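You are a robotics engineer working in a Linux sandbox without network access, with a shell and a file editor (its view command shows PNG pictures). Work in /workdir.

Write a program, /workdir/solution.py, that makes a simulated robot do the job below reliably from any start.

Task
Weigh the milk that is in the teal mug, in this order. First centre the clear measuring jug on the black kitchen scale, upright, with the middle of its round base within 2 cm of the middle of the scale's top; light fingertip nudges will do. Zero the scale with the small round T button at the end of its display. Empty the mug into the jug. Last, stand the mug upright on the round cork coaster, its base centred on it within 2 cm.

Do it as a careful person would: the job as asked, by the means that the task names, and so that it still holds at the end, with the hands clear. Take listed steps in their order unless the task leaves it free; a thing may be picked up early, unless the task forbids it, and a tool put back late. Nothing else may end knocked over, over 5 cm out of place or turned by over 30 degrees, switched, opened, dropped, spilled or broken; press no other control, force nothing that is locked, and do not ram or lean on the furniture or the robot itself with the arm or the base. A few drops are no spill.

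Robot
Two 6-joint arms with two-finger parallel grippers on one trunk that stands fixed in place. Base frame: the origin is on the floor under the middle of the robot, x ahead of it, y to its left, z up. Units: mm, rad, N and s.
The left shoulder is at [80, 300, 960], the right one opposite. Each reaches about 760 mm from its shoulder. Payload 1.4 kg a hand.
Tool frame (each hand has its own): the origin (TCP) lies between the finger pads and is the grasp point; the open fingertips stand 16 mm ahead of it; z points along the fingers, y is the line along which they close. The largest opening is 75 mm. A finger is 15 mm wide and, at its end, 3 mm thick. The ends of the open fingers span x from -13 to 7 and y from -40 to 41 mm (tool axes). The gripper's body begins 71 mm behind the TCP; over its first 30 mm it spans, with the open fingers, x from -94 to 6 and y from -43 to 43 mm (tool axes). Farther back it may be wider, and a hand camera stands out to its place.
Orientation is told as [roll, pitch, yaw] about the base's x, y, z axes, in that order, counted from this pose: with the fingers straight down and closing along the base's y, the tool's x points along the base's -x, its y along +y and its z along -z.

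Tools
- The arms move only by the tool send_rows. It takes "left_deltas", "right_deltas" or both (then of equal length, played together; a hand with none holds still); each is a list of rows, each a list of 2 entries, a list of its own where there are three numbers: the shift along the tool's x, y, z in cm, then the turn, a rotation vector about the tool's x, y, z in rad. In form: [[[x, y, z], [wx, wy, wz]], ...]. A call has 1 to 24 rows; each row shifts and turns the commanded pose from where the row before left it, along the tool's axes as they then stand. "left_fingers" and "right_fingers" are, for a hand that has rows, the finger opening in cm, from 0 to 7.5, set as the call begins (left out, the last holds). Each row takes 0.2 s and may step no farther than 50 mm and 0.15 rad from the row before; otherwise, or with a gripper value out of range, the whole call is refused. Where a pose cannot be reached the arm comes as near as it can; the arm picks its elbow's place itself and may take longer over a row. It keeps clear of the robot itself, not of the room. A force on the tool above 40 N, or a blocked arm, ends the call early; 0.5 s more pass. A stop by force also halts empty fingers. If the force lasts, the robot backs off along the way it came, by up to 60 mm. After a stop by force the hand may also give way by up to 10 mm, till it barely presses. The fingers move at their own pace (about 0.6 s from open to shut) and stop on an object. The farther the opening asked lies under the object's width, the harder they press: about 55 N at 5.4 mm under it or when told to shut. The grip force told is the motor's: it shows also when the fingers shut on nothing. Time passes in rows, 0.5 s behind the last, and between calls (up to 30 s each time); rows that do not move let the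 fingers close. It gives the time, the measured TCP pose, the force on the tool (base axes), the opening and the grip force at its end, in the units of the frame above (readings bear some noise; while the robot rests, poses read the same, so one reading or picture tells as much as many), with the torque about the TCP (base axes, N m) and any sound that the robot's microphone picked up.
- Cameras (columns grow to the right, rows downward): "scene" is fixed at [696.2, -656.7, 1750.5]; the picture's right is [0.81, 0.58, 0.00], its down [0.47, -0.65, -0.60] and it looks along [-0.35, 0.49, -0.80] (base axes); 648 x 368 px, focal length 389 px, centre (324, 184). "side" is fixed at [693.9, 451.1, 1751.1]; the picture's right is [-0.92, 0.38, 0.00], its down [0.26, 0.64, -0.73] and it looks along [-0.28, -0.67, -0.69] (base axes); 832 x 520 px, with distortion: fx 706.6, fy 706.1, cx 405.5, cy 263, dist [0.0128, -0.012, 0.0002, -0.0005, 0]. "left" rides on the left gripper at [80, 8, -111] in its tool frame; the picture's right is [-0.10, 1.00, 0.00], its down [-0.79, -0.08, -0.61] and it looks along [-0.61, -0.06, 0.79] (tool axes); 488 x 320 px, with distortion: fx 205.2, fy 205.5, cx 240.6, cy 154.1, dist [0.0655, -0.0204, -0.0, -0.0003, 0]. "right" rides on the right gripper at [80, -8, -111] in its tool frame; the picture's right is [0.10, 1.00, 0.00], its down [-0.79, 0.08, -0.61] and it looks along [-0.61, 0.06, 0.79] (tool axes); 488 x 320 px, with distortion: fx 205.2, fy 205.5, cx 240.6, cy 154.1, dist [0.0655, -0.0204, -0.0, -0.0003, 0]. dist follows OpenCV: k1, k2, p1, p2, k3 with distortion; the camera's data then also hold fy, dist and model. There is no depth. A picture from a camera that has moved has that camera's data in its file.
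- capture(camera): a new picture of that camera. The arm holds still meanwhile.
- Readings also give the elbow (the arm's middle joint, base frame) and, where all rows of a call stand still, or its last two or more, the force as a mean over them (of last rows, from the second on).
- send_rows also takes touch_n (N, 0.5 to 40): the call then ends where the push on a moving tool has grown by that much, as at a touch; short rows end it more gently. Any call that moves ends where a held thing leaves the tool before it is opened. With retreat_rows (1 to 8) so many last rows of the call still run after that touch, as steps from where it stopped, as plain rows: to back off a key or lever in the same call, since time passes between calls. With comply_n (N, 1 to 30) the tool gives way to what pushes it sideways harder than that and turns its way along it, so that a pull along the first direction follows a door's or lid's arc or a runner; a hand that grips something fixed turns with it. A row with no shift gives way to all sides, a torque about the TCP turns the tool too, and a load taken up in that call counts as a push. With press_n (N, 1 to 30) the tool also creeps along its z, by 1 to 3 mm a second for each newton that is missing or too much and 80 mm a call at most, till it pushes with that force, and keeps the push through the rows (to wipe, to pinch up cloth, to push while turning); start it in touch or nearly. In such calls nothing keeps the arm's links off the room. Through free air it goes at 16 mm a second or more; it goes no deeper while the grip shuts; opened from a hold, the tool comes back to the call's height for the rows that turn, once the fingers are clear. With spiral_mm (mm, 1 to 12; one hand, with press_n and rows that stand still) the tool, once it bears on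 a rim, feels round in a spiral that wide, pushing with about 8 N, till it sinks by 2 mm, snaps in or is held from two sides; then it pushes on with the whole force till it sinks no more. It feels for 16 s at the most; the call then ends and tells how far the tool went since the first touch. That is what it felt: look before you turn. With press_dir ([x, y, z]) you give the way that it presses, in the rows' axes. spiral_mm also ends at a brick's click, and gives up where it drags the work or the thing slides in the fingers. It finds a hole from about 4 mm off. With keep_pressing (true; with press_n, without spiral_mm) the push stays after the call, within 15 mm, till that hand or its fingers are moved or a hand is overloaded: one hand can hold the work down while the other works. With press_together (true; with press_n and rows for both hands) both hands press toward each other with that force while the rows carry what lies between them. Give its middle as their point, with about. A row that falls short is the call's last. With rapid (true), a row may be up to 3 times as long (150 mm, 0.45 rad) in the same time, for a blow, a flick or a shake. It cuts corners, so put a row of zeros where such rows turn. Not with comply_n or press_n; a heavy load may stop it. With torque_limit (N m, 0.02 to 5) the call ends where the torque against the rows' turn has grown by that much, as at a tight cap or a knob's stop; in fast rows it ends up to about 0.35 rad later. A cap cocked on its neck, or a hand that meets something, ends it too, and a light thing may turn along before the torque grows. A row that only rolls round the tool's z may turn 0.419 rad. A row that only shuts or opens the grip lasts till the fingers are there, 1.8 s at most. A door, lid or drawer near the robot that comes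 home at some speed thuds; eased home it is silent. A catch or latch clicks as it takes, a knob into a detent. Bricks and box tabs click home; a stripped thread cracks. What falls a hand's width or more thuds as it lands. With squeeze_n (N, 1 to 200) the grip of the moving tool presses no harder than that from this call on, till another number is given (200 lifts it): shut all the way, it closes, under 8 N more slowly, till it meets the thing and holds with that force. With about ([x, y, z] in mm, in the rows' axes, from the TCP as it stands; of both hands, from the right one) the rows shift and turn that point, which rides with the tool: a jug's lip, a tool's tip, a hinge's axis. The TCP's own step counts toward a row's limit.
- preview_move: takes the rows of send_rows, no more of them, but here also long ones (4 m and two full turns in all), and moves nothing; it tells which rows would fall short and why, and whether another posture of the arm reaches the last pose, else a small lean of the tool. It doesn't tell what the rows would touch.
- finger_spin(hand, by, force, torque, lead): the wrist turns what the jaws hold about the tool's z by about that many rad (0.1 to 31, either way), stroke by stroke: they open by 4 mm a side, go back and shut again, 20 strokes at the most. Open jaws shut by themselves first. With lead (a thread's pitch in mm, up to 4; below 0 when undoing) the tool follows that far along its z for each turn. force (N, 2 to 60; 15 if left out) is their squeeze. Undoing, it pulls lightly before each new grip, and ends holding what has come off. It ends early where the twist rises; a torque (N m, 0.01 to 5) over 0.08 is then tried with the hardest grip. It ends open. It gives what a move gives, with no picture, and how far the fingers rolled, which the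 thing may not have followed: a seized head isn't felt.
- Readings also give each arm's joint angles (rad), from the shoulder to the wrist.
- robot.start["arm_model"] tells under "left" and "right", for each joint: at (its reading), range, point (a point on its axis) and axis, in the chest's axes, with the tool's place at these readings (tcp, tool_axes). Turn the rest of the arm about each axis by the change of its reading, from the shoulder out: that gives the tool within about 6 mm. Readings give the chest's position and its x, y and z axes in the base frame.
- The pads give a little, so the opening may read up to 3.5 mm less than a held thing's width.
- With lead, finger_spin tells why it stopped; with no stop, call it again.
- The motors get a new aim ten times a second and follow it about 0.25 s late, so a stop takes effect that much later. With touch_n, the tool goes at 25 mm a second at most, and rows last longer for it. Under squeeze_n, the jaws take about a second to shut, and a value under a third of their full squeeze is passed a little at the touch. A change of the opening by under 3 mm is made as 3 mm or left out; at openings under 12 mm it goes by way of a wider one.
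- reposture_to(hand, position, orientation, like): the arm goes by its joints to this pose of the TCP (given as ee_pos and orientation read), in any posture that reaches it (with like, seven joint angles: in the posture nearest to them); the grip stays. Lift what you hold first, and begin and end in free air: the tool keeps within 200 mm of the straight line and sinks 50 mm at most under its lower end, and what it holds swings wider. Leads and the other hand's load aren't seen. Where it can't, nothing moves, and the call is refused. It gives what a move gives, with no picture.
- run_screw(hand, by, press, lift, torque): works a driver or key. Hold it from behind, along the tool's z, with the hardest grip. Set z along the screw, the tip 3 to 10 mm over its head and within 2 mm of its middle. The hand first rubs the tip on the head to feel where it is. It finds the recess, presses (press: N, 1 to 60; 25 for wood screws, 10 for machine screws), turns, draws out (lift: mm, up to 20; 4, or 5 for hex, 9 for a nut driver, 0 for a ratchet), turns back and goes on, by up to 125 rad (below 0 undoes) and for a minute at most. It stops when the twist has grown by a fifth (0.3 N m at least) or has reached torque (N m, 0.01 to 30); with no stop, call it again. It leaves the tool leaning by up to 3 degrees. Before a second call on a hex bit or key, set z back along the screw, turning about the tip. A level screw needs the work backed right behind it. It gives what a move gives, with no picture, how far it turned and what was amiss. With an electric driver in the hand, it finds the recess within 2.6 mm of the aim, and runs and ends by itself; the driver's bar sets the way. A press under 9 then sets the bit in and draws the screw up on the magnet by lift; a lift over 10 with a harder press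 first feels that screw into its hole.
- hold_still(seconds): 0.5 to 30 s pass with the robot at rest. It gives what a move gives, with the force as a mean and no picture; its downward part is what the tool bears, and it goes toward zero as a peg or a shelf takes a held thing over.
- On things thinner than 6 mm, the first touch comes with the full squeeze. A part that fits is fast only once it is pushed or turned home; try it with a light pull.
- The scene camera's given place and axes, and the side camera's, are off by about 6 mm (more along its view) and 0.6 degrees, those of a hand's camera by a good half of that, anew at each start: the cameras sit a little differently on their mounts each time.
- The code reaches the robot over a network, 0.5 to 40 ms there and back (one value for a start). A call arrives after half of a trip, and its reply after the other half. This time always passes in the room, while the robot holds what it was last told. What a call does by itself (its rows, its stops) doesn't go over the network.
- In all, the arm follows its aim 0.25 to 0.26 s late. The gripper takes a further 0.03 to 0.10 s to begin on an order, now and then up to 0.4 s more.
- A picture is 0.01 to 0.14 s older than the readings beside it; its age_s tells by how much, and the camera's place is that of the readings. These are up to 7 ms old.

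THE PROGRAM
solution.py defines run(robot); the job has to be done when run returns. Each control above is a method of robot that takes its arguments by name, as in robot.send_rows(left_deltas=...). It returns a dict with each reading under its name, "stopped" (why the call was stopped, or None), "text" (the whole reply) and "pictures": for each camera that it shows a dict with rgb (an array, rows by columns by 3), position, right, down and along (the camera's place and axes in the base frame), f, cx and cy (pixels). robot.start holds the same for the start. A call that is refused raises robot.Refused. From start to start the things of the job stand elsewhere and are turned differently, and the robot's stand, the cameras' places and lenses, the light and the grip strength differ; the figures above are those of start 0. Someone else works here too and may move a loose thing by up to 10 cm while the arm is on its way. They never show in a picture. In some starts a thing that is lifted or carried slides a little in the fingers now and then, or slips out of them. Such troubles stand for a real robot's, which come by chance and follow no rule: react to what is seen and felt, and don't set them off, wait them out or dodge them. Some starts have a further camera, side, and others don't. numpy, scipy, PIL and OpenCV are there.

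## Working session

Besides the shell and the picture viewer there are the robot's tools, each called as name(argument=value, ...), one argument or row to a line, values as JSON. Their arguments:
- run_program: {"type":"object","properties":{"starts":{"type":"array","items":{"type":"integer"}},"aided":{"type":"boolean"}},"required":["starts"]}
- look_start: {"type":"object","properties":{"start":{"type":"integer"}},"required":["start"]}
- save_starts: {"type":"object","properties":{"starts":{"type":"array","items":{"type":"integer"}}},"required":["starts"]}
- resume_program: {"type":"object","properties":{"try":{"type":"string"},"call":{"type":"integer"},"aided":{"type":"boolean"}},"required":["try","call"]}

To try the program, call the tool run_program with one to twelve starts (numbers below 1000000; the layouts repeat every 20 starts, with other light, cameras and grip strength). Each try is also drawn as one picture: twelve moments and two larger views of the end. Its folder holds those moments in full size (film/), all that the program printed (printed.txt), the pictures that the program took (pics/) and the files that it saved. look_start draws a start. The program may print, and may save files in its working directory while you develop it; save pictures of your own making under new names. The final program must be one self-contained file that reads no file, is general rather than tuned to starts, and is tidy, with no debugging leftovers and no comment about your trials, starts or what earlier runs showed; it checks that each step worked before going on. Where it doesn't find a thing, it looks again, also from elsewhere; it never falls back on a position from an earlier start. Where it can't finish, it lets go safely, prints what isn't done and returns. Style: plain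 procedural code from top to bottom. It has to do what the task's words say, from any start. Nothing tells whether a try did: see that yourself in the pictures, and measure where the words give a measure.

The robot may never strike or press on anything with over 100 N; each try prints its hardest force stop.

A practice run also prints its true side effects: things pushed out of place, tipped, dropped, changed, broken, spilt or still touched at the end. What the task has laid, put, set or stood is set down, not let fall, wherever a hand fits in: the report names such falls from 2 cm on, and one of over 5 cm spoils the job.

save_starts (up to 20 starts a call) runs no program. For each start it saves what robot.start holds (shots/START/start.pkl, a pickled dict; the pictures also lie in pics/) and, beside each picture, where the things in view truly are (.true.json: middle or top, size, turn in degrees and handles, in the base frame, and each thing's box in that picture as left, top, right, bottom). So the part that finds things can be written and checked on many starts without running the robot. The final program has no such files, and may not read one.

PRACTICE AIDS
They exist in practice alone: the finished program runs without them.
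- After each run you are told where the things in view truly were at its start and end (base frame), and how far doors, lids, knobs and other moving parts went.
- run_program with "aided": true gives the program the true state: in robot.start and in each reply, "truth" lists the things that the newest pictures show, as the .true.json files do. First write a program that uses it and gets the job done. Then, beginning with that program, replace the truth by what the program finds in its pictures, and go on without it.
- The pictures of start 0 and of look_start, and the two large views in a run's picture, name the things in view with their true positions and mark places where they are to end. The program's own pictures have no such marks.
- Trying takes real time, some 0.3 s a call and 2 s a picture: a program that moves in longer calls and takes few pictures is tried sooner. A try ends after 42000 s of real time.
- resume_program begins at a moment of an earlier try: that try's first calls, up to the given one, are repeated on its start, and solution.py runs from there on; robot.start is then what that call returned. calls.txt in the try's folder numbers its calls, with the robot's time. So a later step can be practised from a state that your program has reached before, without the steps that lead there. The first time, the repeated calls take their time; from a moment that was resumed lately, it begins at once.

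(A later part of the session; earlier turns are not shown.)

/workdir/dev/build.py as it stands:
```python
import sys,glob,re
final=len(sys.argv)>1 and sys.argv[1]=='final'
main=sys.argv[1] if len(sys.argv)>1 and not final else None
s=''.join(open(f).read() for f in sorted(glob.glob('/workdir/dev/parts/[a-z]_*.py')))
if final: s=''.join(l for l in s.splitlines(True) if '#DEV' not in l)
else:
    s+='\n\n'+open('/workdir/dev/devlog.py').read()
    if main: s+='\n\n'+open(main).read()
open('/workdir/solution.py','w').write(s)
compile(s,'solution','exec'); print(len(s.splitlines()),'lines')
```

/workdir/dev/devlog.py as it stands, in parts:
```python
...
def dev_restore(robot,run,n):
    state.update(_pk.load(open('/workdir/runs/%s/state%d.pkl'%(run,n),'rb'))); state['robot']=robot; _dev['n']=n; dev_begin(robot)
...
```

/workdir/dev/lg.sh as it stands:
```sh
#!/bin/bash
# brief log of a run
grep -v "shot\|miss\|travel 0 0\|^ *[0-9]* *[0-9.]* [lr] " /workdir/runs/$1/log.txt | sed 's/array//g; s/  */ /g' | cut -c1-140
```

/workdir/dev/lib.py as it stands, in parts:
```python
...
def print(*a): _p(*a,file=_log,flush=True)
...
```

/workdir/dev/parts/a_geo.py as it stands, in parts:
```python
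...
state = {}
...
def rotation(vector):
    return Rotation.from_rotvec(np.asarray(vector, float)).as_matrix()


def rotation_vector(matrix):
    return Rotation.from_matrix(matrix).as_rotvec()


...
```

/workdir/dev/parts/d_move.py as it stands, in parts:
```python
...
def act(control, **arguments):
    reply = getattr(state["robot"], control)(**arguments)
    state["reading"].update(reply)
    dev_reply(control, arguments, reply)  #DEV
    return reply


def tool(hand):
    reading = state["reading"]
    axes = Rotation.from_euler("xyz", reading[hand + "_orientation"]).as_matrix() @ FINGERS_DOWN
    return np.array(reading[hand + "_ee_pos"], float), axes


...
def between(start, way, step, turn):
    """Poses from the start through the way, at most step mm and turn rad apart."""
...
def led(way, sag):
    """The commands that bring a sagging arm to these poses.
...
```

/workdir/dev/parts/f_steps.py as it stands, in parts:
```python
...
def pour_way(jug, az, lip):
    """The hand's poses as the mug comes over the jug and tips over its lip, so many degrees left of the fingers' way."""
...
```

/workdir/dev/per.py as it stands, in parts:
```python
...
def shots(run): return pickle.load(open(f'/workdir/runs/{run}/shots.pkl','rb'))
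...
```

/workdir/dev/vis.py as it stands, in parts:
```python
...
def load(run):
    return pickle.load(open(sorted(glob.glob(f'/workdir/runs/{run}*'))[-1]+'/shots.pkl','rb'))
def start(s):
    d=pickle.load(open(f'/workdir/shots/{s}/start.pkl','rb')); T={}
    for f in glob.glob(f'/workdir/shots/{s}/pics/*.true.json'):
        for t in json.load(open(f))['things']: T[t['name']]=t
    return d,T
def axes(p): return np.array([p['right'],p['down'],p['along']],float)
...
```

```bash
cd /workdir/dev; ./lg.sh 018_start66 | grep -v "^ hold \|^ error\|^ fixed\|see scale" | sed -n '/## pour/,$p' | head -90
```

```text
## pour call 88
 see jug [ 0.8 -0.8 18. ] 0.48 0.32 true (([-0.1, 1.6]), 74.0, 0) digits 0
 pour 1.25 [ 20.4 40. 105. ]
 travel 60 0
 true lip [-61.7 -69.6 110.5] tilt 3 true-believed [-0.4 3.8 1.8] jug true-believed [-6.6 3.7 11.2]
 see jug [ 0.8 -0.8 18. ] 0.46 0.24 true (([-0.1, 1.6]), 74.0, 0) digits 1
 true lip [ 8.5 -36.4 92.8] tilt 32 true-believed [-1.4 5.3 4.8] jug true-believed [-6.6 3.5 10.9]
 true lip [ 8. -10.9 71.4] tilt 47 true-believed [-2.2 3.5 3.4] jug true-believed [-6.6 3.5 10.9]
 true lip [-5.7 8. 43.5] tilt 113 true-believed [-8.8 5.4 7.7] jug true-believed [-6.6 3.5 10.9]
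## stand call 131
 travel 60 0
 see coaster [ 503.1 -360.4 0.1 -3.8 0.5 0.9] 0.57 -true [-8.1 1. -6.2]
 coaster again [ 9. 1.5 -1. ] 0.6
 over (([ 497.4, -357.4, 951. ]), 173.0, 1) (([ 509., -360., 920.]), 5.0, 0)
 on (([ 495.4, -356.4, 926. ]), 173.0, 2)
 left (([ 493.4, -356.4, 927. ]), 173.0, 0)
 see mug [ 487.6 -355.9 0. 0.2 0.8 -0.5] 0.93 -true [-4.5 2.3 -6. ]
 coaster under [ 9. -1.5 -1. ] 0.28 [15.6 -3.6 -7. ]
## take mug call 145
 see mug [ 487.1 -356. 0. -0. 0.7 -0.7] 0.95 -true [-4.5 2.2 -5.7]
 handle 0 0.0 expected 172.87
 handle side 0.97 0.83 171 0.58
 mug yaw 171.0 true (([ 493.4, -356.4, 927. ]), 173.0, 0)
 see mug [ 493.2 -355.9 0. -1.7 1.5 -0.3] 0.98 -true [ 0.3 2.7 -8.6]
 handle 0 0.0 expected 171.0
 handle side 0.97 0.83 171 0.58
 mug yaw 171.0 true (([ 493.4, -356.4, 927. ]), 173.0, 0)
 at handle (([ 493.4, -356.4, 927. ]), 173.0, 0)
 over (([ 483.3, -353.7, 926. ]), 172.0, 3) (([ 509., -360., 920.]), 5.0, 0)
 on (([ 490.3, -354.7, 923. ]), 172.0, 4)
 left (([ 495.4, -355. , 927. ]), 174.0, 0)
## take mug call 166
 see mug [ 488. -355.7 0. -0.7 1.3 -1.1] 0.97 -true [-5. 2.3 -5.8]
 handle 0 0.0 expected 171.94
 handle side 0.98 0.83 173 0.58
 mug yaw 173.0 true (([ 495.4, -355. , 927. ]), 174.0, 0)
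 see mug [ 493.2 -354.7 0. -3.7 1.8 -1. ] 0.93 -true [-0.7 3. -9. ]
 handle 0 0.0 expected 173.0
 handle side 0.95 0.83 173 0.57
 mug yaw 173.0 true (([ 495.4, -355. , 927. ]), 174.0, 0)
 at handle (([ 495.4, -355. , 927. ]), 174.0, 0)
 lifted (([ 491.4, -353. , 958. ]), 174.0, 2)
## stand call 185
 see coaster [ 504.1 -357.9 0. -4.1 0.2 1.3] 0.52 -true [-8.1 2.5 -6.5]
 coaster again [ 9. -1.5 -1. ] 0.6
 over (([ 496.4, -357. , 949. ]), 174.0, 3) (([ 509., -360., 920.]), 6.0, 0)
 on (([ 495.4, -357. , 926. ]), 174.0, 4)
 left (([ 491.5, -356.7, 927. ]), 178.0, 0)
 see mug [ 487.5 -355.6 0. 0.1 1.1 -0.1] 0.93 -true [-3.7 3.7 -6.9]
 coaster under [10.5 -3. -1. ] 0.25 [17.5 -3.3 -7. ]
## take mug call 206
 see mug [ 487.4 -355.7 0. 0.3 1.2 -0.1] 0.93 -true [-4. 3.9 -6.9]
 handle 0 0.0 expected 172.95
 handle side 0.92 0.85 177 0.54
 mug yaw 177.0 true (([ 491.5, -356.7, 927. ]), 178.0, 0)
 see mug [ 489.8 -357.2 0. -2.5 2. -0.6] 0.95 -true [-0.8 2.4 -8.4]
 handle 0 0.0 expected 177.0
 handle side 0.9 0.86 177 0.54
 mug yaw 177.0 true (([ 491.5, -356.7, 927. ]), 178.0, 0)
 at handle (([ 491.5, -356.7, 927. ]), 178.0, 0)
 lifted (([ 486.5, -355.7, 956. ]), 178.0, 4)
## stand call 224
 see coaster [ 504. -356.9 0.1 -3.8 0.1 1.3] 0.56 -true [-8.4 3.4 -6. ]
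 coaster again [ 9. -1.5 -1. ] 0.55
 over (([ 494.4, -356. , 944. ]), 174.0, 5) (([ 509., -360., 920.]), 6.0, 0)
 on (([ 493.4, -356. , 926. ]), 174.0, 5)
 left (([ 489.5, -356.4, 927. ]), 176.0, 0)
 see mug [ 485.3 -354.4 0. 0.5 1. -0.1] 0.88 -true [-3.9 4.3 -6.4]
 coaster under [18. 45. -1.] 0.23 [19.5 -3.6 -7. ]
## take mug call 242
 see mug [ 484.9 -354.6 0. 0.5 1.2 -0.2] 0.92 -true [-4. 4.6 -6.2]
 handle 0 0.0 expected 173.1
 handle side 0.95 0.86 174 0.55
 mug yaw 174.0 true (([ 489.5, -356.4, 927. ]), 176.0, 0)
 see mug [ 486.2 -356.6 0. -4. 1.7 -1.5] 0.97 -true [-1. 2.3 -8.1]
 handle 0 0.0 expected 174.0
 handle side 0.95 0.86 174 0.55
 mug yaw 174.0 true (([ 489.5, -356.4, 927. ]), 176.0, 0)
 at handle (([ 489.5, -356.4, 927. ]), 176.0, 0)
 lifted (([ 485.5, -354.4, 958. ]), 176.0, 2)
## stand call 260
 see coaster [ 505.5 -358.9 0. -7.2 -0. 0.9] 0.57 -true [-5.8 1.1 -8.5]
 coaster again [10.5 -1.5 -1. ] 0.5
 over (([ 499.4, -356.7, 948. ]), 175.0, 3) (([ 509., -360., 920.]), 6.0, 0)
 on (([ 498.4, -357. , 926. ]), 174.0, 3)
 left (([ 496.4, -356.7, 927. ]), 175.0, 0)
 see mug [ 490.8 -355.5 0. 0. 1. -0.5] 0.93 -true [-4.3 3.7 -6.1]
 coaster under [ 6. -3. -1.] 0.33 [12.6 -3.3 -7. ]
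## take mug call 279
 see mug [ 491. -355.9 0. 0.2 1.2 -0.5] 0.92 -true [-4.3 3.6 -6.2]
```

```bash
cd /workdir/dev; grep -v "shot" ../runs/018_start62/log.txt | sed 's/array//g; s/  */ /g' | cut -c1-170 | grep -n "##\|!!\|heard" | head -70
```

```text
11:## slide jug call 8
45:## tare call 32
52: !! None [('heard', 'click')]
58: heard click 0
61:## take mug call 41
67:## turn mug call 43
84:## take mug call 54
116:## pour call 75
169: !! stopped in row 6 (right hand): the arm was blocked; the commanded pose is now the measured one []
190:## slide jug call 121
245:## tare call 165
265: heard 0
266:## tare call 181
286: heard 0
287:## tare call 197
307: heard 0
308:## tare call 213
328: heard 1
329:## take mug call 229
371:## pour call 260
421: !! stopped in row 6 (right hand): the arm was blocked; the commanded pose is now the measured one []
447:## slide jug call 307
512:## slide jug call 357
560:## tare call 395
580: heard 1
581:## take mug call 411
622:## pour call 441
676: !! stopped in row 6 (right hand): the arm was blocked; the commanded pose is now the measured one []
701:## slide jug call 490
746: !! stopped in row 5 (right hand): the held thing left the tool; the commanded pose is now the measured one []
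756:## slide jug call 532
787:## tare call 553
794: !! None [('heard', 'click')]
800: heard click 1
801:## take mug call 561
836:## pour call 584
896:## stand call 624
928:## take mug call 640
960:## stand call 661
```

```bash
cd /workdir/dev; grep -v "shot" ../runs/018_start62/log.txt | sed 's/array//g; s/  */ /g' | cut -c1-170 | sed -n '1,60p;116,200p'
```

```text
 see scale [508.5 -47.2 -0.3 -0.6 -0. -0. ] 0.98 -true [ 8.6 2.7 -0.6]
 see scale [511.9 -42.3 -0. -1.1 0. -0. ] 0.96 -true [12. 7.8 -1.2]
 see mug [ 580.6 -262.6 -0. 0.1 -0. 0. ] 0.88 -true [7.6 4.9 0.1]
 see mug [ 582.8 -256.8 -0. -0. 0. -0. ] 0.97 -true [ 9.8 10.7 -0. ]
 see coaster [ 484.8 -474.7 -0.1 0.1 -0. 0. ] 0.62 -true [6.8 3.2 0.1]
 see coaster [ 491.8 -459.8 -0.1 0. 0. 0. ] 0.33 -true [13.8 18.2 -0. ]
 travel 0 0
 7 8.1 l [ 334.7 66. 1082.2] e [-2.2 -0.6 -1.8] [-0.1 0.2 -0.1] F [1.7, -2.3, 3.0] g 74.9 0.1
 see scale [501.2 -63.1 -1.4 10. -0.4 -2.1] 0.93 -true [ 6.7 -14.1 17.1]
 see jug [ 36.8 -46.8 18. ] 0.53 0.29 true (([ 38., -45.]), 90.0, 0) digits 3
## slide jug call 8
 fixed [508.5 -46.9 -0.2 -0.5 -0. -0. ] 0.96
 fixed [512. -42.2 0.1 -0.9 0. -0. ] 0.94
 travel 0 0
 11 13.1 r [ 332.6 -152.6 1065.8] e [-4.9 -1.8 -2.1] [-0.1 0.5 0.3] F [-3.4, -3.0, -4.7] g 74.9 0.1
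 see scale [504.2 -35.5 1.6 6.5 0.1 -4. ] 0.92 -true [13.6 14.7 19.2]
 see scale [501.2 -63.2 -1.5 9.9 -0.4 -2.2] 0.95 -true [ 6.8 -14.1 17.1]
 mismatch [ 6.8 28.8 2.1]
 jug yaw 91.58 az 45 pitch 42.02
 travel 0 0
 14 18.1 r [ 428.8 -100.9 1142.6] e [-4. -0.4 -2.1] [-0.2 0.6 -0.2] F [-5.6, -2.6, -4.8] g 51.8 0.0
 15 19.2 r [ 498.9 -40.9 1146.7] e [-0.3 -1.1 5. ] [ 0.3 -0.5 0.2] F [-8.0, -5.1, -6.9] g 51.8 0.0
 16 20.0 r [ 498.9 -39.5 1138.3] e [-0.6 -0.9 1.6] [ 0.3 -0.3 0.4] F [-6.4, -4.2, -5.7] g 51.8 0.0
 17 20.8 r [ 499.9 -39.7 1142.4] e [ 0. -0.8 2.3] [ 0.4 -0.4 0.2] F [-3.5, -3.0, -3.7] g 51.8 0.0
 see scale [501.1 -63.1 -1.7 10.7 -0.3 -2. ] 0.91 -true [ 6.2 -13.8 17.3]
 see jug [ 35.2 -46. 18. ] 0.5 0.34 true (([ 38., -45.]), 90.0, 0) digits 3
 19 23.6 r [ 500.1 -38.5 1102.1] e [-0.1 0.3 6.4] [ 0.6 -0.3 0. ] F [2.3, 1.4, 2.4] g 51.8 0.1
 20 24.4 r [ 499. -39. 1090.] e [-1.4 0.2 0.6] [ 0.3 0.4 -0.1] F [0.4, 0.2, 0.9] g 51.8 0.0
 21 25.1 r [ 500.7 -38.4 1096.6] e [-0.9 0.6 1.5] [ 0.2 0.1 -0. ] F [3.8, 1.2, 2.0] g 51.8 0.1
 22 28.9 r [ 501.8 -38.2 1096.9] e [0. 0. 0.] [0. 0. 0.] F [-1.4, -1.6, -0.2] g 2.9 26.9
 see scale [501.4 -62.9 -1.5 10.1 -0.4 -2. ] 0.91 -true [ 6.7 -13.9 17. ]
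 see jug [ 49.5 -35.2 18. ] 0.58 0.35 true (([ 47.6, -32.6]), 104.0, 0) digits 3
 24 32.3 r [ 454.9 -5. 1097.7] e [ 3.6 -0.7 -2.2] [-0.4 -0.2 0. ] F [9.1, 4.1, 5.7] g 2.9 27.3
 25 33.1 r [ 451.7 -4.3 1097.6] e [ 3.9 -0.6 -4.5] [-0.5 -0.1 -0.2] F [4.6, 2.8, 2.7] g 2.9 27.0
 see scale [501. -62.7 -1.5 9.4 -0.5 -2.3] 0.91 -true [ 7. -14. 17.2]
 see jug [ 0.4 -2.9 18. ] 0.36 0.14 true (([-1.4, -0.6]), 104.0, 0) digits 3
 27 35.8 r [ 449.6 -4.8 1098.3] e [0. 0. 0.] [0. 0. 0.] F [3.3, 1.5, 3.0] g 44.6 0.2
 28 36.9 r [ 448.8 -6. 1136. ] e [ 0.2 -0.3 -8.3] [-0.8 0.7 -0.1] F [2.4, 2.9, 1.9] g 44.6 0.1
 29 37.6 r [ 447.7 -4.8 1145.5] e [-0.6 0.7 -7.1] [-0.8 0.5 0.2] F [-4.6, -2.7, -5.3] g 44.6 0.1
 30 38.7 r [ 373. -71.2 1143.3] e [-1.4 1.6 -1. ] [-0.2 0.2 -0.2] F [2.9, 3.4, 6.0] g 44.6 0.1
 travel 0 0
 31 40.3 r [ 343.8 -120.2 1071.7] e [-0.6 1.8 1.7] [ 0.4 -0.5 0.6] F [-1.1, -1.8, -1.2] g 74.9 0.2
 see scale [501. -62.7 -1.6 10. -0.5 -2.1] 0.94 -true [ 6.4 -14. 17.4]
 see jug [ 0.5 -4. 18. ] 0.45 0.25 true (([-1.4, -1.6]), 104.0, 0) digits 3
## tare call 32
 see scale [503.4 -37.8 1. 7.4 0.6 -4. ] 0.9 -true [13. 13.6 19.7]
 see scale [501. -62.7 -1.7 10.1 -0.5 -2.1] 0.94 -true [ 6.4 -14. 17.4]
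 mismatch [ 6.7 27.6 2.4]
 travel 0 0
 35 46.6 r [413.2 -93.5 995. ] e [0. 3.1 5.7] [ 0.7 -0.4 0.5] F [0.7, 3.2, 2.4] g 0.0 41.0
 36 47.3 r [413.5 -96.4 989.4] e [0.4 3.4 5.8] [ 0.9 -0.3 0.7] F [-0.4, 0.7, 1.9] g 0.0 41.0
 !! None [('heard', 'click')]
 37 48.8 r [415.8 -94.6 966.6] e [ 3.5 2.4 10.3] [ 0.9 -1.3 0.1] F [2.6, 2.3, 3.8] g 0.0 40.9
 38 50.1 r [412.3 -96.4 999.1] e [-0.9 0.2 -5.2] [-0.2 0.5 0.2] F [2.1, 1.8, -0.7] g 0.0 40.8
 travel 0 0
 39 51.2 r [ 343.8 -126.3 1071.8] e [-0. -3.2 1.2] [-0.1 -0.1 0. ] F [-3.4, -2.3, -5.6] g 74.9 0.1
 see scale [500.6 -62.6 -1.7 10.5 -0.4 -2.1] 0.94 -true [ 5.9 -13.7 17.6]
 heard click 0
 see scale [501.1 -62.8 -1.7 9.7 -0.6 -2.1] 0.94 -true [ 6.6 -14.3 17.2]
 see jug [-0.2 -3.2 18. ] 0.46 0.27 true (([-1.4, -1.6]), 104.0, 0) digits 0
## pour call 75
 see scale [501. -62.9 -1.6 10. -0.4 -2.2] 0.95 -true [ 6.6 -13.9 17.3]
 see jug [ 0. -3.2 18. ] 0.57 0.39 true (([-1.4, -1.6]), 104.0, 0) digits 0
 pour 1.25 [ 13.6 40. 105. ]
 travel 0 40
 77 89.7 r [ 508.8 -241.4 1056.1] e [ 65.8 -82.4 -176.8] [ -8.2 5. -48.8] F [0.8, 0.5, -7.1] g 10.1 52.8
 hold [-1.7 -0.8 0. -1.4 0.1 1.2] 0.7 0.52 tcp [58.7 0.9 59.5] pitch 30.76 foot [0.6 0.1] (([ 571.2, -255.4, 972. ]), 170.0, 2)
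 79 90.7 r [ 504.1 -236.2 1077. ] e [ 61.1 -77.2 -155.9] [ -8.4 6.1 -46.1] F [1.3, 0.3, -6.3] g 10.1 53.1
 hold [-1.2 -0.3 0. -1.6 0.1 1.1] 0.68 0.54 tcp [58.7 0.9 59.5] pitch 30.76 foot [ 0.1 -0.5] (([ 566.4, -246.4, 991. ]), 173.0, 3)
 81 91.7 r [ 496.3 -225.7 1095.5] e [ 53.3 -66.7 -137.4] [ -7.7 6.5 -40.2] F [0.8, 1.1, -6.5] g 10.1 52.6
 hold [-0.4 0.4 -0. -0.1 -1.8 0.2] 0.58 0.47 tcp [58.7 0.9 59.5] pitch 30.76 foot [1.6 0.4] (([ 558.5, -227.3, 1010. ]), 179.0, 4)
 83 92.6 r [ 488.1 -217.6 1114.8] e [ 45.1 -58.6 -118.1] [ -7.1 6.7 -34.6] F [-1.4, 0.0, -9.7] g 10.1 53.1
 hold [ 0. 0. -0. -1.7 -0.4 1.3] 0.7 0.51 tcp [58.7 0.9 59.5] pitch 30.76 foot [ 0.4 -1.1] (([ 549.5, -213.6, 1028. ]), -176.0, 4)
 85 93.6 r [ 479.9 -207.5 1133.3] e [ 36.9 -48.5 -99.6] [ -5.9 7.1 -29. ] F [0.9, 0.7, -7.9] g 10.1 52.7
 hold [-1.9 0.5 -0. -0.7 -0.5 -0.2] 0.67 0.58 tcp [58.7 0.9 59.5] pitch 30.76 foot [-0. -0.3] (([ 540.2, -197.6, 1045. ]), -170.0, 5)
 87 94.6 r [ 471.5 -199. 1157.3] e [ 28.5 -40. -75.6] [ -5. 6.6 -23.6] F [1.0, -0.1, -4.8] g 10.1 52.4
 hold [-0.8 0.3 0. -0.8 -0.4 -0.1] 0.7 0.59 tcp [58.7 0.9 59.5] pitch 30.76 foot [ 0.1 -0.9] (([ 529.8, -183. , 1070. ]), -165.0, 6)
 89 95.5 r [ 462.3 -189.8 1178. ] e [ 19.3 -30.8 -54.9] [ -4. 6.4 -18. ] F [-4.0, 0.0, -9.5] g 10.1 52.8
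 hold [-0.8 1. -0. -1.4 -1.3 0.7] 0.63 0.59 tcp [58.7 0.9 59.5] pitch 30.76 foot [ 0.3 -0.8] (([ 518.2, -168. , 1092. ]), -159.0, 7)
 91 96.5 r [ 453.8 -181.4 1202.6] e [ 10.8 -22.4 -30.3] [ -3.4 6.3 -12.3] F [-4.6, 0.3, -9.8] g 10.1 53.2
 hold [ 0.3 0.1 0. -2.4 0.1 2.4] 0.68 0.66 tcp [58.7 0.9 59.5] pitch 30.76 foot [-0.4 -1.1] (([ 507.5, -154.5, 1118. ]), -154.0, 8)
 93 97.5 r [ 446.9 -173.2 1222.9] e [ 3.9 -14.2 -10. ] [-2.4 6.5 -7. ] F [-4.8, -0.3, -10.3] g 10.1 52.5
 hold [ 0.3 0.5 0. -1.7 -0.3 1.3] 0.63 0.63 tcp [58.7 0.9 59.5] pitch 30.76 foot [-0.3 -1.3] (([ 497.7, -141. , 1139. ]), -149.0, 9)
 95 98.5 r [ 440.1 -164.3 1244. ] e [-2.9 -5.3 11.1] [-1.8 6.3 -1.4] F [-4.7, 1.1, -12.5] g 10.1 52.4
 hold [ 1.5 0.4 0. -1.2 -0.9 1.4] 0.6 0.63 tcp [58.7 0.9 59.5] pitch 30.76 foot [ 0.6 -0.9] (([ 486.6, -127.3, 1162. ]), -143.0, 10)
 97 99.8 r [ 439.7 -164.5 1197.5] e [ -3.3 -5.5 -35.4] [-2. 7.9 -1.3] F [4.5, -0.1, 2.2] g 10.1 52.6
 miss [ -7.3 -6.3 -10.3] [-21.5 2.4 8.3] sag [ 2.6 2. 21.1 9.3 -27.6 -2.3]
 98 100.8 r [ 432.2 -170.5 1187.5] e [ -2.9 -6.4 -35.2] [-1.9 7.8 -1.1] F [5.9, 0.8, 2.1] g 10.1 53.3
 miss [ 0.2 -0.3 -0.3] [-0.8 0.4 -2. ] sag [ -6.2 -0.7 13. -12.2 -25.2 6. ]
 hold [ 0.3 1. -0. -2.3 -1.9 1.7] 0.63 0.56 tcp [58.7 0.9 59.5] pitch 30.76 foot [ 1.1 -1.6] (([ 477.9, -134.5, 1104. ]), -140.0, 6)
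 see scale [501.1 -62.7 -1.7 9.6 -0.5 -2.2] 0.93 -true [ 6.7 -14. 17.2]
 fixed [508.6 -60.2 -0.2 0. 0. -0. ] 0.66
 fixed [511. -42.4 -0.1 -1. 0. -0. ] 0.9
 error [ 9.2 29.8 -4.7]
 error [ 9.7 11.6 -2. ]
 error [14.1 17.2 7. ]
 true lip [-52.9 -60.9 121.7] tilt 6 true-believed [ 1.6 -2.7 -18.6] jug true-believed [-13.9 -12.1 -19.7]
 103 105.2 r [ 492.7 -160.5 1166.4] e [ -5.5 -3.5 -48.1] [-2.5 9.5 -0.6] F [3.2, 0.3, -0.1] g 10.1 52.3
 miss [ 6.6 -1.2 10.9] [ 4.2 -8.3 -4.5] sag [ -6.2 -0.7 13. -12.2 -25.2 6. ]
 104 106.2 r [ 497.6 -161.2 1174.4] e [ -6.1 -2.1 -51.4] [-2.7 9.6 -0. ] F [1.2, 0.5, -1.8] g 10.1 53.0
 hold [-1.5 0.4 0. -1.2 -0.4 0. ] 0.63 0.6 tcp [58.7 0.9 59.5] pitch 30.76 foot [-0.1 -1. ] (([ 550.5, -126. , 1080. ]), -138.0, 25)
 miss [ 1.7 -0.5 2.9] [ 0.8 -0.4 -1.5] sag [ -3.5 -0.8 16.2 -8. -33.5 1.5]
 hold [-1.7 0.4 0. -0.6 -0.3 -0.8] 0.63 0.6 tcp [58.7 0.9 59.5] pitch 30.76 foot [-0.2 -1. ] (([ 550.5, -126. , 1080. ]), -138.0, 25)
 see scale [501.2 -62.8 -1.6 9.5 -0.5 -2.2] 0.93 -true [ 6.9 -14.1 17.2]
 see jug [ 0. -3.2 18. ] 0.54 0.36 true (([-1.4, -1.6]), 104.0, 0) digits 0
 see scale [500.9 -62.5 -1.7 9.9 -0.5 -2.1] 0.93 -true [ 6.5 -13.8 17.3]
 fixed [508.8 -52.9 -3.5 0. 0. 0. ] 0.82
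 fixed [510.9 -42.3 0. -1.2 0. -0. ] 0.89
 error [17.6 7.2 -2.4]
 error [17.7 22.9 -7.8]
 error [11.9 10.6 -8.5]
 error [16.2 13.3 -1.8]
 true lip [ 4.3 -41.7 84.9] tilt 25 true-believed [ 5.2 -1.2 -24.5] jug true-believed [-14.1 -12. -19.6]
 !! stopped in row 6 (right hand): the arm was blocked; the commanded pose is now the measured one []
 111 112.7 r [ 492.4 -138.4 1131.7] e [ -7.2 -3.8 -90.4] [-6.1 17.1 -0. ] F [0.2, 0.4, -1.5] g 10.4 52.8
 112 113.6 r [ 492.4 -138.5 1131.6] e [0. 0. 0.] [0. 0. 0.] F [0.5, -0.5, -0.8] g 10.1 53.0
 hold [ 1. -4.8 0. -2.2 -5. -10.8] 0.68 0.78 tcp [58.7 5.3 62.3] pitch 19.88 foot [ 16. -11.9] (([ 543.2, -113.7, 1020. ]), -141.0, 36)
 travel 0 0
 114 115.6 r [ 517.4 -256.5 1082.1] e [ 2. 5.8 -14.2] [1.2 2.6 0.5] F [3.4, 0.9, -0.8] g 10.1 53.4
 miss [ -8.4 -4.7 -34. ] [ 3.2 24.7 -2.9] sag [ -3.5 -0.8 16.2 -8. -33.5 1.5]
 115 116.5 r [ 512.2 -260. 1052.6] e [ 4.3 7.3 -9.4] [1.4 1.2 0.3] F [-1.9, -1.1, -2.9] g 10.1 52.5
 miss [-3.2 -1.2 -4.5] [-0.2 4.7 0.5] sag [-4.3 -3.2 5.6 -4.8 -8.8 -1.4]
 116 117.4 r [ 512.2 -260.7 1028. ] e [ 4.3 5.2 -11.9] [1.2 2.1 0.4] F [-0.4, -0.8, -0.9] g 10.1 53.2
 miss [-3.2 1. -1.9] [ 0.4 1.4 -0. ] sag [-4.3 -3.2 5.6 -4.8 -8.8 -1.4]
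 over (([ 570.4, -257.3, 936. ]), -175.0, 8) (([ 478., -478., 920.]), -180.0, 0)
 117 119.3 r [ 519.7 -256. 1008.5] e [10.4 4.1 2.4] [ 1. -1.2 -0.3] F [-7.2, -3.4, -5.3] g 10.1 52.6
 on (([ 579.4, -253.3, 918. ]), -175.0, 7)
 118 120.5 r [ 525.5 -254. 1019.6] e [0. 0. 0.] [0. 0. 0.] F [-2.4, -1.2, 0.1] g 50.0 0.5
 119 122.2 r [ 448.4 -254.8 1069.8] e [19. 7.2 18.7] [ 2.2 -6.3 0.3] F [2.3, -0.8, -1.4] g 50.0 0.1
 left (([ 577.5, -254. , 920. ]), -177.0, 0)
 see scale [500.9 -62.8 -1.6 9.6 -0.5 -2.2] 0.93 -true [ 6.6 -14.1 17.2]
 see jug [-24.2 11.8 18. ] 0.38 0.24 true (([-24.5, 13. ]), 92.0, 0) digits 0
 see scale [500.6 -62.7 -1.6 10.2 -0.4 -2.2] 0.93 -true [ 6.2 -13.8 17.5]
 see jug [-24.2 11.8 18. ] 0.37 0.24 true (([-24.5, 13. ]), 92.0, 0) digits 0
## slide jug call 121
 fixed [508.4 -47.4 -0.4 -0.3 -0. 0. ] 0.84
 fixed [511.7 -41.9 -0. -0.9 0. -0. ] 0.81
 travel 0 0
 124 128.5 r [ 361. -117.5 1088.8] e [17.4 5.4 18. ] [ 2.6 -6.9 -0.2] F [-2.8, -2.3, -3.5] g 74.9 0.1
 125 129.2 r [ 354.9 -118.4 1079.6] e [18.5 5.8 18.2] [ 2.6 -7.1 0.1] F [-4.2, -3.8, -3.9] g 74.9 0.1
 126 129.9 r [ 355.2 -118.1 1078.7] e [18.9 5.9 18.5] [ 2.4 -7. 0.2] F [-1.7, -1.8, -1.7] g 74.9 0.0
 127 130.7 r [ 354.5 -117.9 1077.7] e [18.9 6.5 18.1] [ 2.3 -6.9 0.4] F [2.1, 0.2, 2.3] g 74.9 0.1
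 see scale [501.6 -36.2 1.4 7.6 0.9 -4.1] 0.9 -true [11.9 15.9 19.7]
 see scale [500.5 -62.5 -1.7 10.2 -0.5 -2.1] 0.93 -true [ 6. -13.8 17.6]
 mismatch [ 5.9 29.8 2.1]
```

View /workdir/runs/018_start62/film.png

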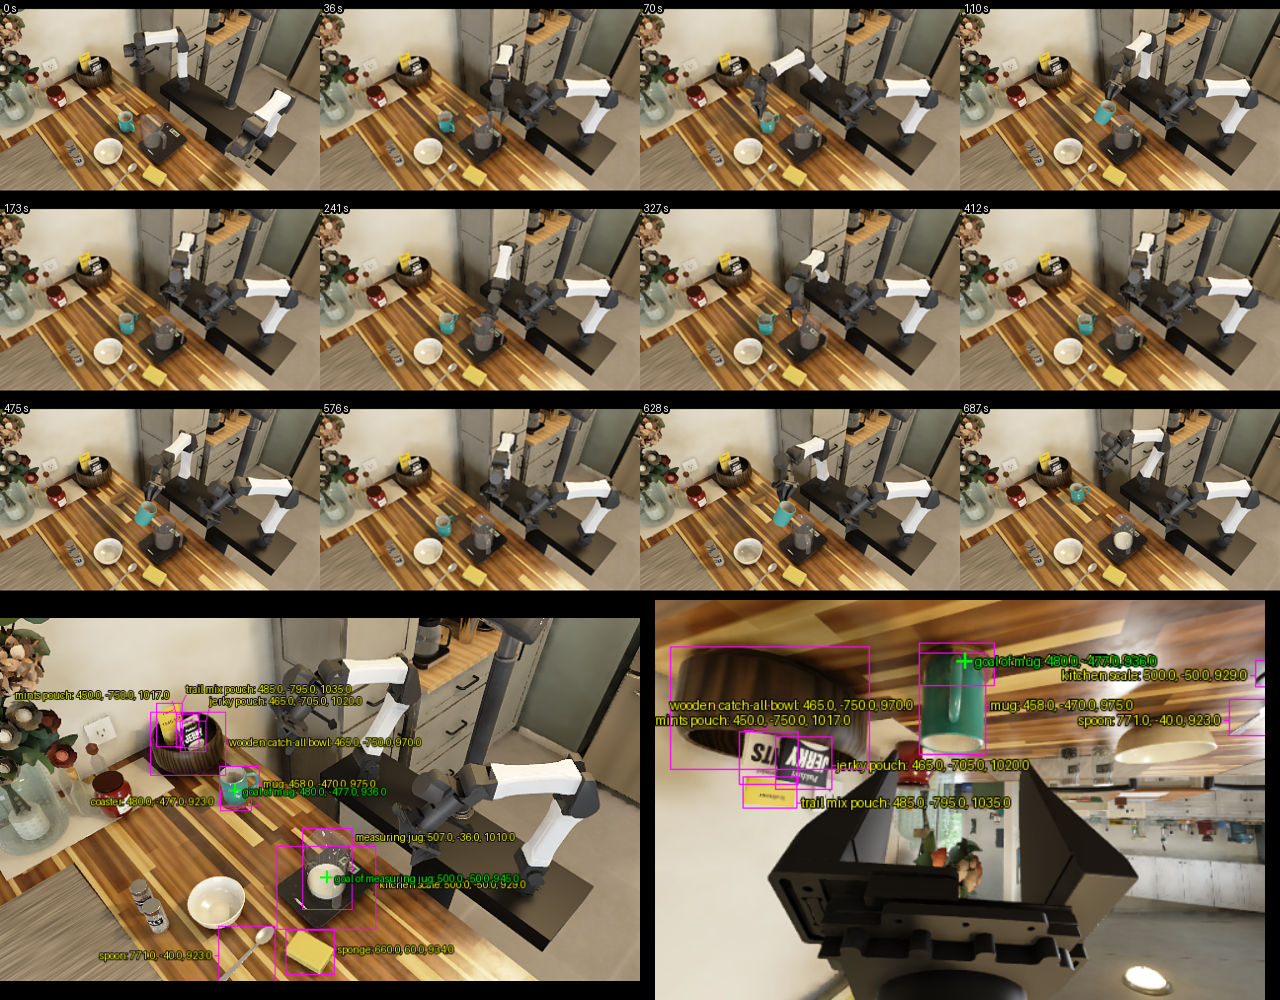

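```bash
cd /workdir/dev; ls ../runs/018_start62 | head -30 | tr '\n' ' '; sed -n '109,113p' ../runs/018_start62/calls.txt | cut -c1-900; grep -v "shot" ../runs/018_start62/log.txt | sed 's/array//g; s/  */ /g' | cut -c1-170 | grep -v "hold\|see \|fixed\|error" | grep -B6 -A1 "blocked" | tail -17;  grep -v "shot" ../runs/018_start62/log.txt | sed 's/array//g; s/  */ /g' | cut -c1-170 | sed -n '836,896p' | grep -v "hold\|see \|fixed\|error" | tail -19; grep -h " pour [0-9]" ../runs/018_start62/log.txt
```

```text
calls.txt film film.png log.txt pics printed.txt shots.pkl solution.py state121.pkl state165.pkl state181.pkl state197.pkl state213.pkl state229.pkl state260.pkl state307.pkl state32.pkl state357.pkl state395.pkl state41.pkl state411.pkl state43.pkl state441.pkl state490.pkl state532.pkl state54.pkl state553.pkl state561.pkl state584.pkl state624.pkl 109 110.0 s capture
110 110.2 s capture
111 112.7 s send_rows
112 113.6 s send_rows
113 113.6 s capture
 283 282.8 r [ 434.4 -159.5 1198.1] e [ -6. -3.7 -10.6] [ 0.7 1.2 -1. ] F [-5.4, -1.0, -11.7] g 10.1 53.1
 miss [ 3.6 -0.4 -3.3] [ 0.8 2.4 -1.1] sag [ 2.3 1.7 10.2 -5.3 -4.1 4.6]
 true lip [-59.5 -61.6 127.5] tilt 4 true-believed [ -1.8 -4.5 -16.6] jug true-believed [-14.2 -13.1 -20.3]
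 288 287.2 r [ 505. -139.9 1191.6] e [ -5.5 -1.7 -11.8] [ 0.4 2.4 -0.4] F [-1.4, -1.5, -2.8] g 10.1 52.5
 miss [ 3.8 -3.1 -2.3] [-0. -2.6 -3.3] sag [ 2.3 1.7 10.2 -5.3 -4.1 4.6]
 true lip [ 3.1 -37.6 93.2] tilt 23 true-believed [ -0.5 -6.7 -27.6] jug true-believed [-13.5 -13.9 -20.2]
 !! stopped in row 6 (right hand): the arm was blocked; the commanded pose is now the measured one []
 294 293.5 r [ 503.1 -110.6 1139.4] e [ -3.2 -1.2 -57.7] [-3.6 10.1 -0.1] F [0.0, -0.9, -1.4] g 10.1 52.8
--
 467 466.6 r [ 432. -164.8 1181.2] e [-11.6 -3.8 -13.3] [-0.7 2.2 -0.6] F [-1.7, 0.4, -5.9] g 10.1 53.4
 miss [-2.6 -0.1 3.9] [-0.4 -1.4 -0.1] sag [13.1 1.6 3.7 -2.8 -6.2 2.3]
 true lip [-52.8 -62.5 116.5] tilt 4 true-believed [ -0.9 -4.1 -19.2] jug true-believed [-12.8 -11.9 -19.8]
 472 471.1 r [ 501.4 -153.3 1168.2] e [-12.7 -2.5 -15.7] [-0.6 4. 0.1] F [-1.7, -1.6, -2.7] g 10.1 53.1
 miss [-0.7 -1.3 6. ] [-2.6 -6.7 -2.6] sag [13.1 1.6 3.7 -2.8 -6.2 2.3]
 true lip [ 7.4 -44. 81.1] tilt 25 true-believed [ 3.2 -6. -24.3] jug true-believed [-11.4 -13. -20.3]
 !! stopped in row 6 (right hand): the arm was blocked; the commanded pose is now the measured one []
 478 477.6 r [ 499.9 -125.7 1125.7] e [-12.7 -3.6 -54.7] [-4.3 10.9 -0. ] F [-0.2, -0.4, -0.9] g 10.1 53.0
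 miss [-1.9 0.2 1.1] [-0.6 -1.8 -1.5] sag [ -0.8 0.6 10.4 -10.5 -11.4 9. ]
 true lip [-26.7 -84.4 127.5] tilt 6 true-believed [ -0.3 -4.9 -11. ] jug true-believed [-12.5 -12.6 -20. ]
 607 621.0 r [ 531.9 -148.5 1170.6] e [ -2.7 -5.1 -43.4] [-1.7 8.5 -1.8] F [6.9, 0.8, 1.8] g 10.1 52.8
 miss [ 3.8 -1.5 22.5] [ -6.9 -13.3 -2.9] sag [ -0.8 0.6 10.4 -10.5 -11.4 9. ]
 609 622.0 r [ 536. -148.7 1184.8] e [ -0.7 -3.4 -52.5] [-2.3 9.9 -1.4] F [4.4, 0.1, -3.6] g 10.1 52.9
 miss [-0.3 -1.3 8.3] [-1.8 -5.1 -1.4] sag [ -5.1 -1.2 21.1 -17.4 -24.7 6.1]
 611 622.9 r [ 535.3 -150.2 1196.4] e [ -0.4 -3.3 -49.6] [-2.2 9.3 -1.5] F [4.8, 0.6, -1.7] g 10.1 53.3
 miss [ 0.4 0.2 -3.3] [1.2 1.5 0.3] sag [ -8.3 -2.6 24.8 -19.2 -29.7 4.8]
 true lip [ 20.1 -29.2 104.3] tilt 25 true-believed [ 1.2 -5.4 -20.5] jug true-believed [-14.3 -13. -19.6]
 618 630.1 r [ 518.8 -137.6 1174.7] e [ -0.6 -1.9 -53.5] [-2.2 10.4 -1. ] F [5.3, 1.1, -0.3] g 10.1 53.1
 miss [ 2.8 -0.1 0. ] [ 1.7 -2.9 -1.5] sag [ -8.3 -2.6 24.8 -19.2 -29.7 4.8]
 true lip [ 4.7 -17.7 64.5] tilt 40 true-believed [ 4. -6.8 -23.4] jug true-believed [-14.3 -13. -19.6]
 619 635.5 r [ 483.8 -100.9 1174. ] e [ 8.5 2. -33.2] [-2.7 6.8 -0.6] F [-3.6, -1.1, -1.2] g 10.1 52.3
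 true lip [11.6 4.1 13.8] tilt 108 true-believed [ 15.9 -2.4 -23. ] jug true-believed [-14.3 -13. -19.6]
 622 643.7 r [ 466. -210.2 1195.7] e [ -0.6 -2.8 -15. ] [-2. 3. -2.1] F [-4.0, 3.4, -8.5] g 10.1 52.7
 miss [ -0.1 -1.1 -16.1] [6.2 6.4 4.3] sag [ -5. -1.6 14.9 -11.5 -17.8 2.9]
 623 644.4 r [ 466.1 -211.8 1179.4] e [ -0.7 -3.4 -15. ] [-1.8 3.4 -1.7] F [1.4, 0.6, -1.2] g 10.1 53.3
 miss [-0.2 0.5 0.2] [-1.9 0.3 -1.2] sag [ 2.1 -3.5 4.6 -5.3 -11.4 7.2]
## stand call 624
   pour 1.25 [ 13.6  40.  105. ]
   pour 1.25 [ 20.5  40.  105. ]
   pour 1.25 [ 17.9  40.  105. ]
   pour 1.25 [14.6 60.  90. ]
```

```bash
cd /workdir/dev; for r in ../runs/01[4578]_*; do echo -n "$(basename $r) "; grep -h " pour [0-9\[]" $r/log.txt | tail -1 | tr -s ' ' | tr '\n' ' '; grep -v shot $r/log.txt | sed 's/  */ /g' | grep -B6 "true lip" | grep " r \[" | sed 's/.*e \(\[[^]]*\] \[[^]]*\]\).*/\1/' | tail -2 | tr '\n' ' '; echo; done; grep -l blocked ../runs/*/log.txt
```

```text
014_start1  pour [21.5 29. 60. 90. ] [ 2.2 -2. -57.8] [-2.7 10.2 -0.5] [ 9.2 1.1 -36.4] [-2.3 6.8 -0.1] 
014_start12  pour [ 9.8 12.3 50. 90. ] [ 9.2 -1.4 -31. ] [-1.2 8. 0. ] [ 7.4 -0.1 -29.9] [-2.6 5.8 -0.5] 
014_start13  pour [14.7 18.2 60. 90. ] [ 0. -2.7 -57.7] [-3.1 10.4 -0.9] [ 8.2 1. -33.2] [-2.6 6.8 -0.3] 
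014_start26  pour [ 16.6 21.1 30. 105. ] [ 11.4 4.6 -32.4] [-0.1 8. -0. ] [ 10.3 5. -30.1] [-1.8 6.1 -0.1] 
014_start30 
014_start4  pour [ 8.3 11.8 60. 90. ] [ 1.5 -1.2 -58.3] [-2.2 10.6 -0.6] [ 10.5 1.4 -32.7] [-1.8 6.8 -0.2] 
014_start9  pour [21.1 24.6 60. 90. ] [ -0.5 -3.7 -56.5] [-2.9 10.2 -0.9] [ 9.3 1.9 -33.6] [-2.5 6.7 -0.3] 
015_start42  pour 1.25 [14.3 50. 90. ] 
015_start45  pour 1.25 [20.1 50. 90. ] [ -0.5 -2.2 -58.9] [ 0.2 11.2 -1. ] [ 8.3 -0.6 -33.8] [-0.7 7.2 -0.3] 
015_start47  pour 1.25 [ 20.1 30. 105. ] [ 4.1 1.3 -63.2] [-3.6 10.3 0.6] [ 10.2 5. -29.9] [-1.9 6.5 0.2] 
015_start50 
015_start51  pour 1.25 [ 6.8 60. 90. ] [ -2.7 -2.7 -57. ] [-3.2 10.5 -0.5] [ 9.3 3.5 -32.9] [-2.8 6.5 0. ] 
015_start54  pour 1.25 [20.5 70. 90. ] [ 0.6 -3.1 -63.6] [-2.6 11.1 -1.4] [ 9.4 1.4 -34.5] [-2. 7.3 -0.4] 
017_start42  pour 1.25 [ 9.8 60. 90. ] [ -1.1 -3. -53.2] [-2.2 10.4 -0.6] [ 6.6 2. -34.9] [-2.5 7.1 0.2] 
017_start50  pour 1.25 [ 20.5 30. 105. ] [ 12.6 5.5 -31.6] [-0.2 7.9 0. ] [ 11.7 6.3 -31.3] [-2. 5.7 -0.3] 
017_start54  pour 1.25 [ 2. 50. 90.] [ 9.1 1.7 -29.3] [-1.4 7.5 -0.4] [ 6.9 3.7 -30.8] [-3.4 5.7 -0.4] 
017_start56  pour 1.25 [15.8 60. 90. ] [ -3.6 -2. -55.5] [-3.6 9.7 -0.1] [ 6.2 4.5 -32.1] [-3.5 5.9 0.1] 
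017_start57  pour 1.25 [13.7 60. 90. ] [ -4.4 -1.4 -54.7] [-2.3 10.3 -0.3] [ 7. 3.1 -32.1] [-2.4 6.5 -0.3] 
017_start58  pour 1.25 [12.3 50. 90. ] [ 10.1 1.4 -32.3] [-0.8 8.5 0.1] [ 8.6 2.5 -30.9] [-2.5 6.5 -0.3] 
018_start60  pour 1.25 [10.5 50. 90. ] [ 10.5 0.9 -32.8] [-1.2 8.2 -0.2] [ 8.6 2.3 -31.7] [-2.9 6.3 -0.4] 
018_start62  pour 1.25 [14.6 60. 90. ] [ -0.6 -1.9 -53.5] [-2.2 10.4 -1. ] [ 8.5 2. -33.2] [-2.7 6.8 -0.6] 
018_start63  pour 1.25 [18.2 50. 90. ] [ -1. -2. -68.2] [-1.9 11.7 -0.6] [ 10. -0.3 -34.5] [-1.6 6.8 -0.3] 
018_start66  pour 1.25 [ 20.4 40. 105. ] [ 8. 0.5 -81.9] [-4.6 11.8 -0.2] [ 11.9 6.1 -33.3] [-2.1 6.8 -0.1] 
018_start68  pour 1.25 [15.2 60. 90. ] [ -2.3 -3. -62.5] [-4.4 10.1 -0.3] [ 7.6 3. -32.2] [-2.9 6. -0.1] 
018_start73  pour 1.25 [21.5 60. 90. ] [ -2.1 -2.2 -58.7] [-3. 10.5 -0.4] [ 9.6 1.8 -33.8] [-2.6 6.7 -0.2] 
018_start75  pour 1.25 [14.5 50. 90. ] [ -2.6 -3. -50.2] [ 0.6 10.4 -0.6] [ 8.1 -1.1 -31.6] [-0.3 7.3 0.2] 
018_start79  pour 1.25 [18.4 60. 90. ] [ -0.9 -1.8 -63.1] [-3.4 10.8 -0.6] [ 9.7 2.3 -34.5] [-2.4 6.8 0.1] 
../runs/018_start62/log.txt
```

```bash
cd /workdir/dev; cat m4.py | head -20; cat > m5.py <<'E'
def run(robot):
    dev_restore(robot,'018_start62',75); state['reading']=dict(robot.start)
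    S=_pk.load(open('/workdir/runs/018_start62/shots.pkl','rb'))
    p,R=tool('right')
    state['sag']=np.array([-3.5,-0.8,16.2,-8.,-33.5,1.5]); state['carrying']=False
    jug=np.array([498.6+14.1-16.2,-51.6+12-13.3,938+19.6+1.8])
    way=pour_way(jug,40,105)
    cmd=(p-np.array([-6.1,-2.1,-51.4]),rotation(np.radians([2.7,-9.6,0]))@R)
    state['command']['right']=cmd
    goal=led(way[2:3],state['sag'])
    poses=between(cmd,goal,12,0.05)
    rows=[[((b-a)@axes/10).tolist(),rotation_vector(axes.T@n).tolist()] for (a,axes),(b,n) in zip([cmd]+poses,poses)]
    print(np.array(rows).round(3).tolist())
    print(robot.preview_move(right_deltas=rows)['text'][:500])
    print(robot.start['right_joint angles'])
    for i,r in enumerate(rows):
        a=act('send_rows',right_deltas=[r]); p,R=tool('right')
        print(i,a['stopped'],p-poses[i][0],np.degrees(rotation_vector(R@poses[i][1].T)),a['right_joint angles'],a['right_elbow'],a['right_contact_force'])
        if a['stopped']: print(a['text']); break
E
python build.py m5.py
```

```text
def run(robot):
    dev_restore(robot,'015_start42',65)
    state['reading'].update({k:v for k,v in robot.start.items() if k!='pictures'})
    try:
        for i in range(9):
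            move('right',[shifted(state['command']['right'],10*UP)])
            look('right'); log('  true',true('mug'))
    except Stopped as e: log(e)
    look('right'); look('side'); log('  true',true('mug'))
1456 lines
```

resume_program(
  try="018_start62",
  call=110,
  aided=true,
)

```text
start 62: the program ran to its end; ended at 114 s after 5 calls; force stops 0; side effects: lake mug is still touched; picture: runs/019_start62/film.png
truly, at the start (base frame, mm): measuring jug middle [538.0, -80.0, 1010.0], turned 90.0 degrees; kitchen scale middle [500.0, -50.0, 929.0], turned -90.0 degrees; kitchen scale tare button middle [414.0, -105.0, 939.0], slid to -0.0 (shut 0.0, open 2.0); mug middle [573.0, -248.0, 968.0], turned 90.0 degrees; coaster middle [478.0, -478.0, 923.0], turned -180.0 degrees; jerky pouch middle [465.0, -705.0, 1020.0], turned -180.0 degrees; mints pouch middle [450.0, -750.0, 1017.0], turned -180.0 degrees; wooden catch-all bowl middle [465.0, -750.0, 970.0], turned 90.0 degrees; baking cabinet drawer middle [582.0, 385.0, 774.0], slid to 0.0 (shut 0.0, open 385.0); trail mix pouch middle [485.0, -795.0, 1035.0], turned -180.0 degrees; linen cabinet top drawer middle [582.0, -460.0, 774.0], slid to 0.0 (shut 0.0, open 385.0); sponge middle [660.0, 60.0, 934.0]
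truly, at the end (base frame, mm): measuring jug middle [481.0, -24.0, 1010.0], turned 96.0 degrees; kitchen scale middle [500.0, -50.0, 929.0], turned -90.0 degrees; kitchen scale tare button middle [414.0, -105.0, 939.0], slid to -0.0 (shut 0.0, open 2.0); mug middle [524.0, -137.0, 1091.0], turned -143.0 degrees; coaster middle [478.0, -478.0, 923.0], turned -180.0 degrees; bowl middle [750.0, -180.0, 951.0], turned 90.0 degrees; sponge middle [660.0, 60.0, 934.0]; spoon middle [771.0, -40.0, 923.0], turned 98.0 degrees; salt jar cap middle [880.0, -250.0, 1008.0], turned 130.0 degrees; salt jar middle [880.0, -250.0, 966.0], turned 130.0 degrees; pepper jar cap middle [875.0, -320.0, 1008.0], turned 150.0 degrees; pepper jar middle [875.0, -320.0, 966.0], turned 150.0 degrees
truly, parts that move: kitchen scale tare button slides from 0 (shut) to 2 (open) mm: -0 at the start, -0 to -0 on the way, -0 at the end; baking cabinet drawer slides from 0 (shut) to 385 (open) mm: 0 at the start, 0 to 0 on the way, 0 at the end; linen cabinet top drawer slides from 0 (shut) to 385 (open) mm: 0 at the start, 0 to 0 on the way, 0 at the end
[[[-0.177, 0.359, 0.135], [0.021, -0.011, -0.038]], [[-0.189, 0.354, 0.13], [0.021, -0.011, -0.038]], [[-0.201, 0.35, 0.124], [0.021, -0.011, -0.038]], [[-0.213, 0.344, 0.119], [0.021, -0.011, -0.038]], [[-0.225, 0.338, 0.114], [0.021, -0.011, -0.038]], [[-0.237, 0.332, 0.11], [0.021, -0.011, -0.038]]]
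every row is in reach
[0.295, -0.066, 0.0, 1.6, 0.391, 1.393, -0.579]
0 None [ -2.3  -3.4 -51.1] [-2.4  9.8 -0.3] [0.311, -0.07, 0.0, 1.625, 0.346, 1.424, -0.6] [62.0, -299.1, 1223.0] [5.2, 0.1, -2.0]
1 None [ -1.8  -1.6 -56.1] [-2.8 10.2  0.1] [0.337, -0.077, 0.0, 1.669, 0.3, 1.452, -0.634] [59.8, -299.9, 1223.0] [6.4, 1.2, 0.3]
2 None [ -1.6  -1.2 -55.4] [-2.8 10.5  0. ] [0.36, -0.086, 0.0, 1.695, 0.264, 1.487, -0.66] [57.9, -300.9, 1223.1] [4.2, 1.4, -0.9]
3 stopped in row 1 (right hand): the arm was blocked; the commanded pose is now the measured one [ -8.7  -5.1 -90.5] [-5.3 17.1 -0.4] [0.382, -0.079, 0.0, 1.747, 0.307, 1.522, -0.688] [59.0, -300.1, 1223.0] [0.4, -0.2, -1.5]
clock: 113.9
left_ee_pos: [334.9, 65.7, 1081.9]
left_orientation: [-0.003, -0.731, -0.523]
left_contact_force: [-0.3, -0.9, -0.1]
left_wrist_torque: [0.04, 0.03, -0.01]
left_finger_gap: 74.9
left_grip_force: 0.1
left_joint angles: [0.754, -0.103, 0.0, 1.641, 0.887, 1.719, 0.173]
left_elbow: [54.9, 305.1, 1222.9]
right_ee_pos: [492.2, -147.9, 1132.8]
right_orientation: [-0.967, -0.808, 1.543]
right_contact_force: [0.4, -0.2, -1.5]
right_wrist_torque: [-0.06, 0.03, 0.04]
right_finger_gap: 10.4
right_grip_force: 52.5
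right_joint angles: [0.382, -0.079, 0.0, 1.747, 0.307, 1.522, -0.688]
right_elbow: [59.0, -300.1, 1223.0]
right joints allow a turn about the tool's z of: [2.793, -1.222]
chest position: [-0.1, -0.3, 959.9]
chest axes: [[1.0, 0.0, -0.0001], [0.0, 1.0, 0.0001], [0.0001, -0.0001, 1.0]]
stops so far: 1
stopped in row 1 (right hand): the arm was blocked; the commanded pose is now the measured one
```

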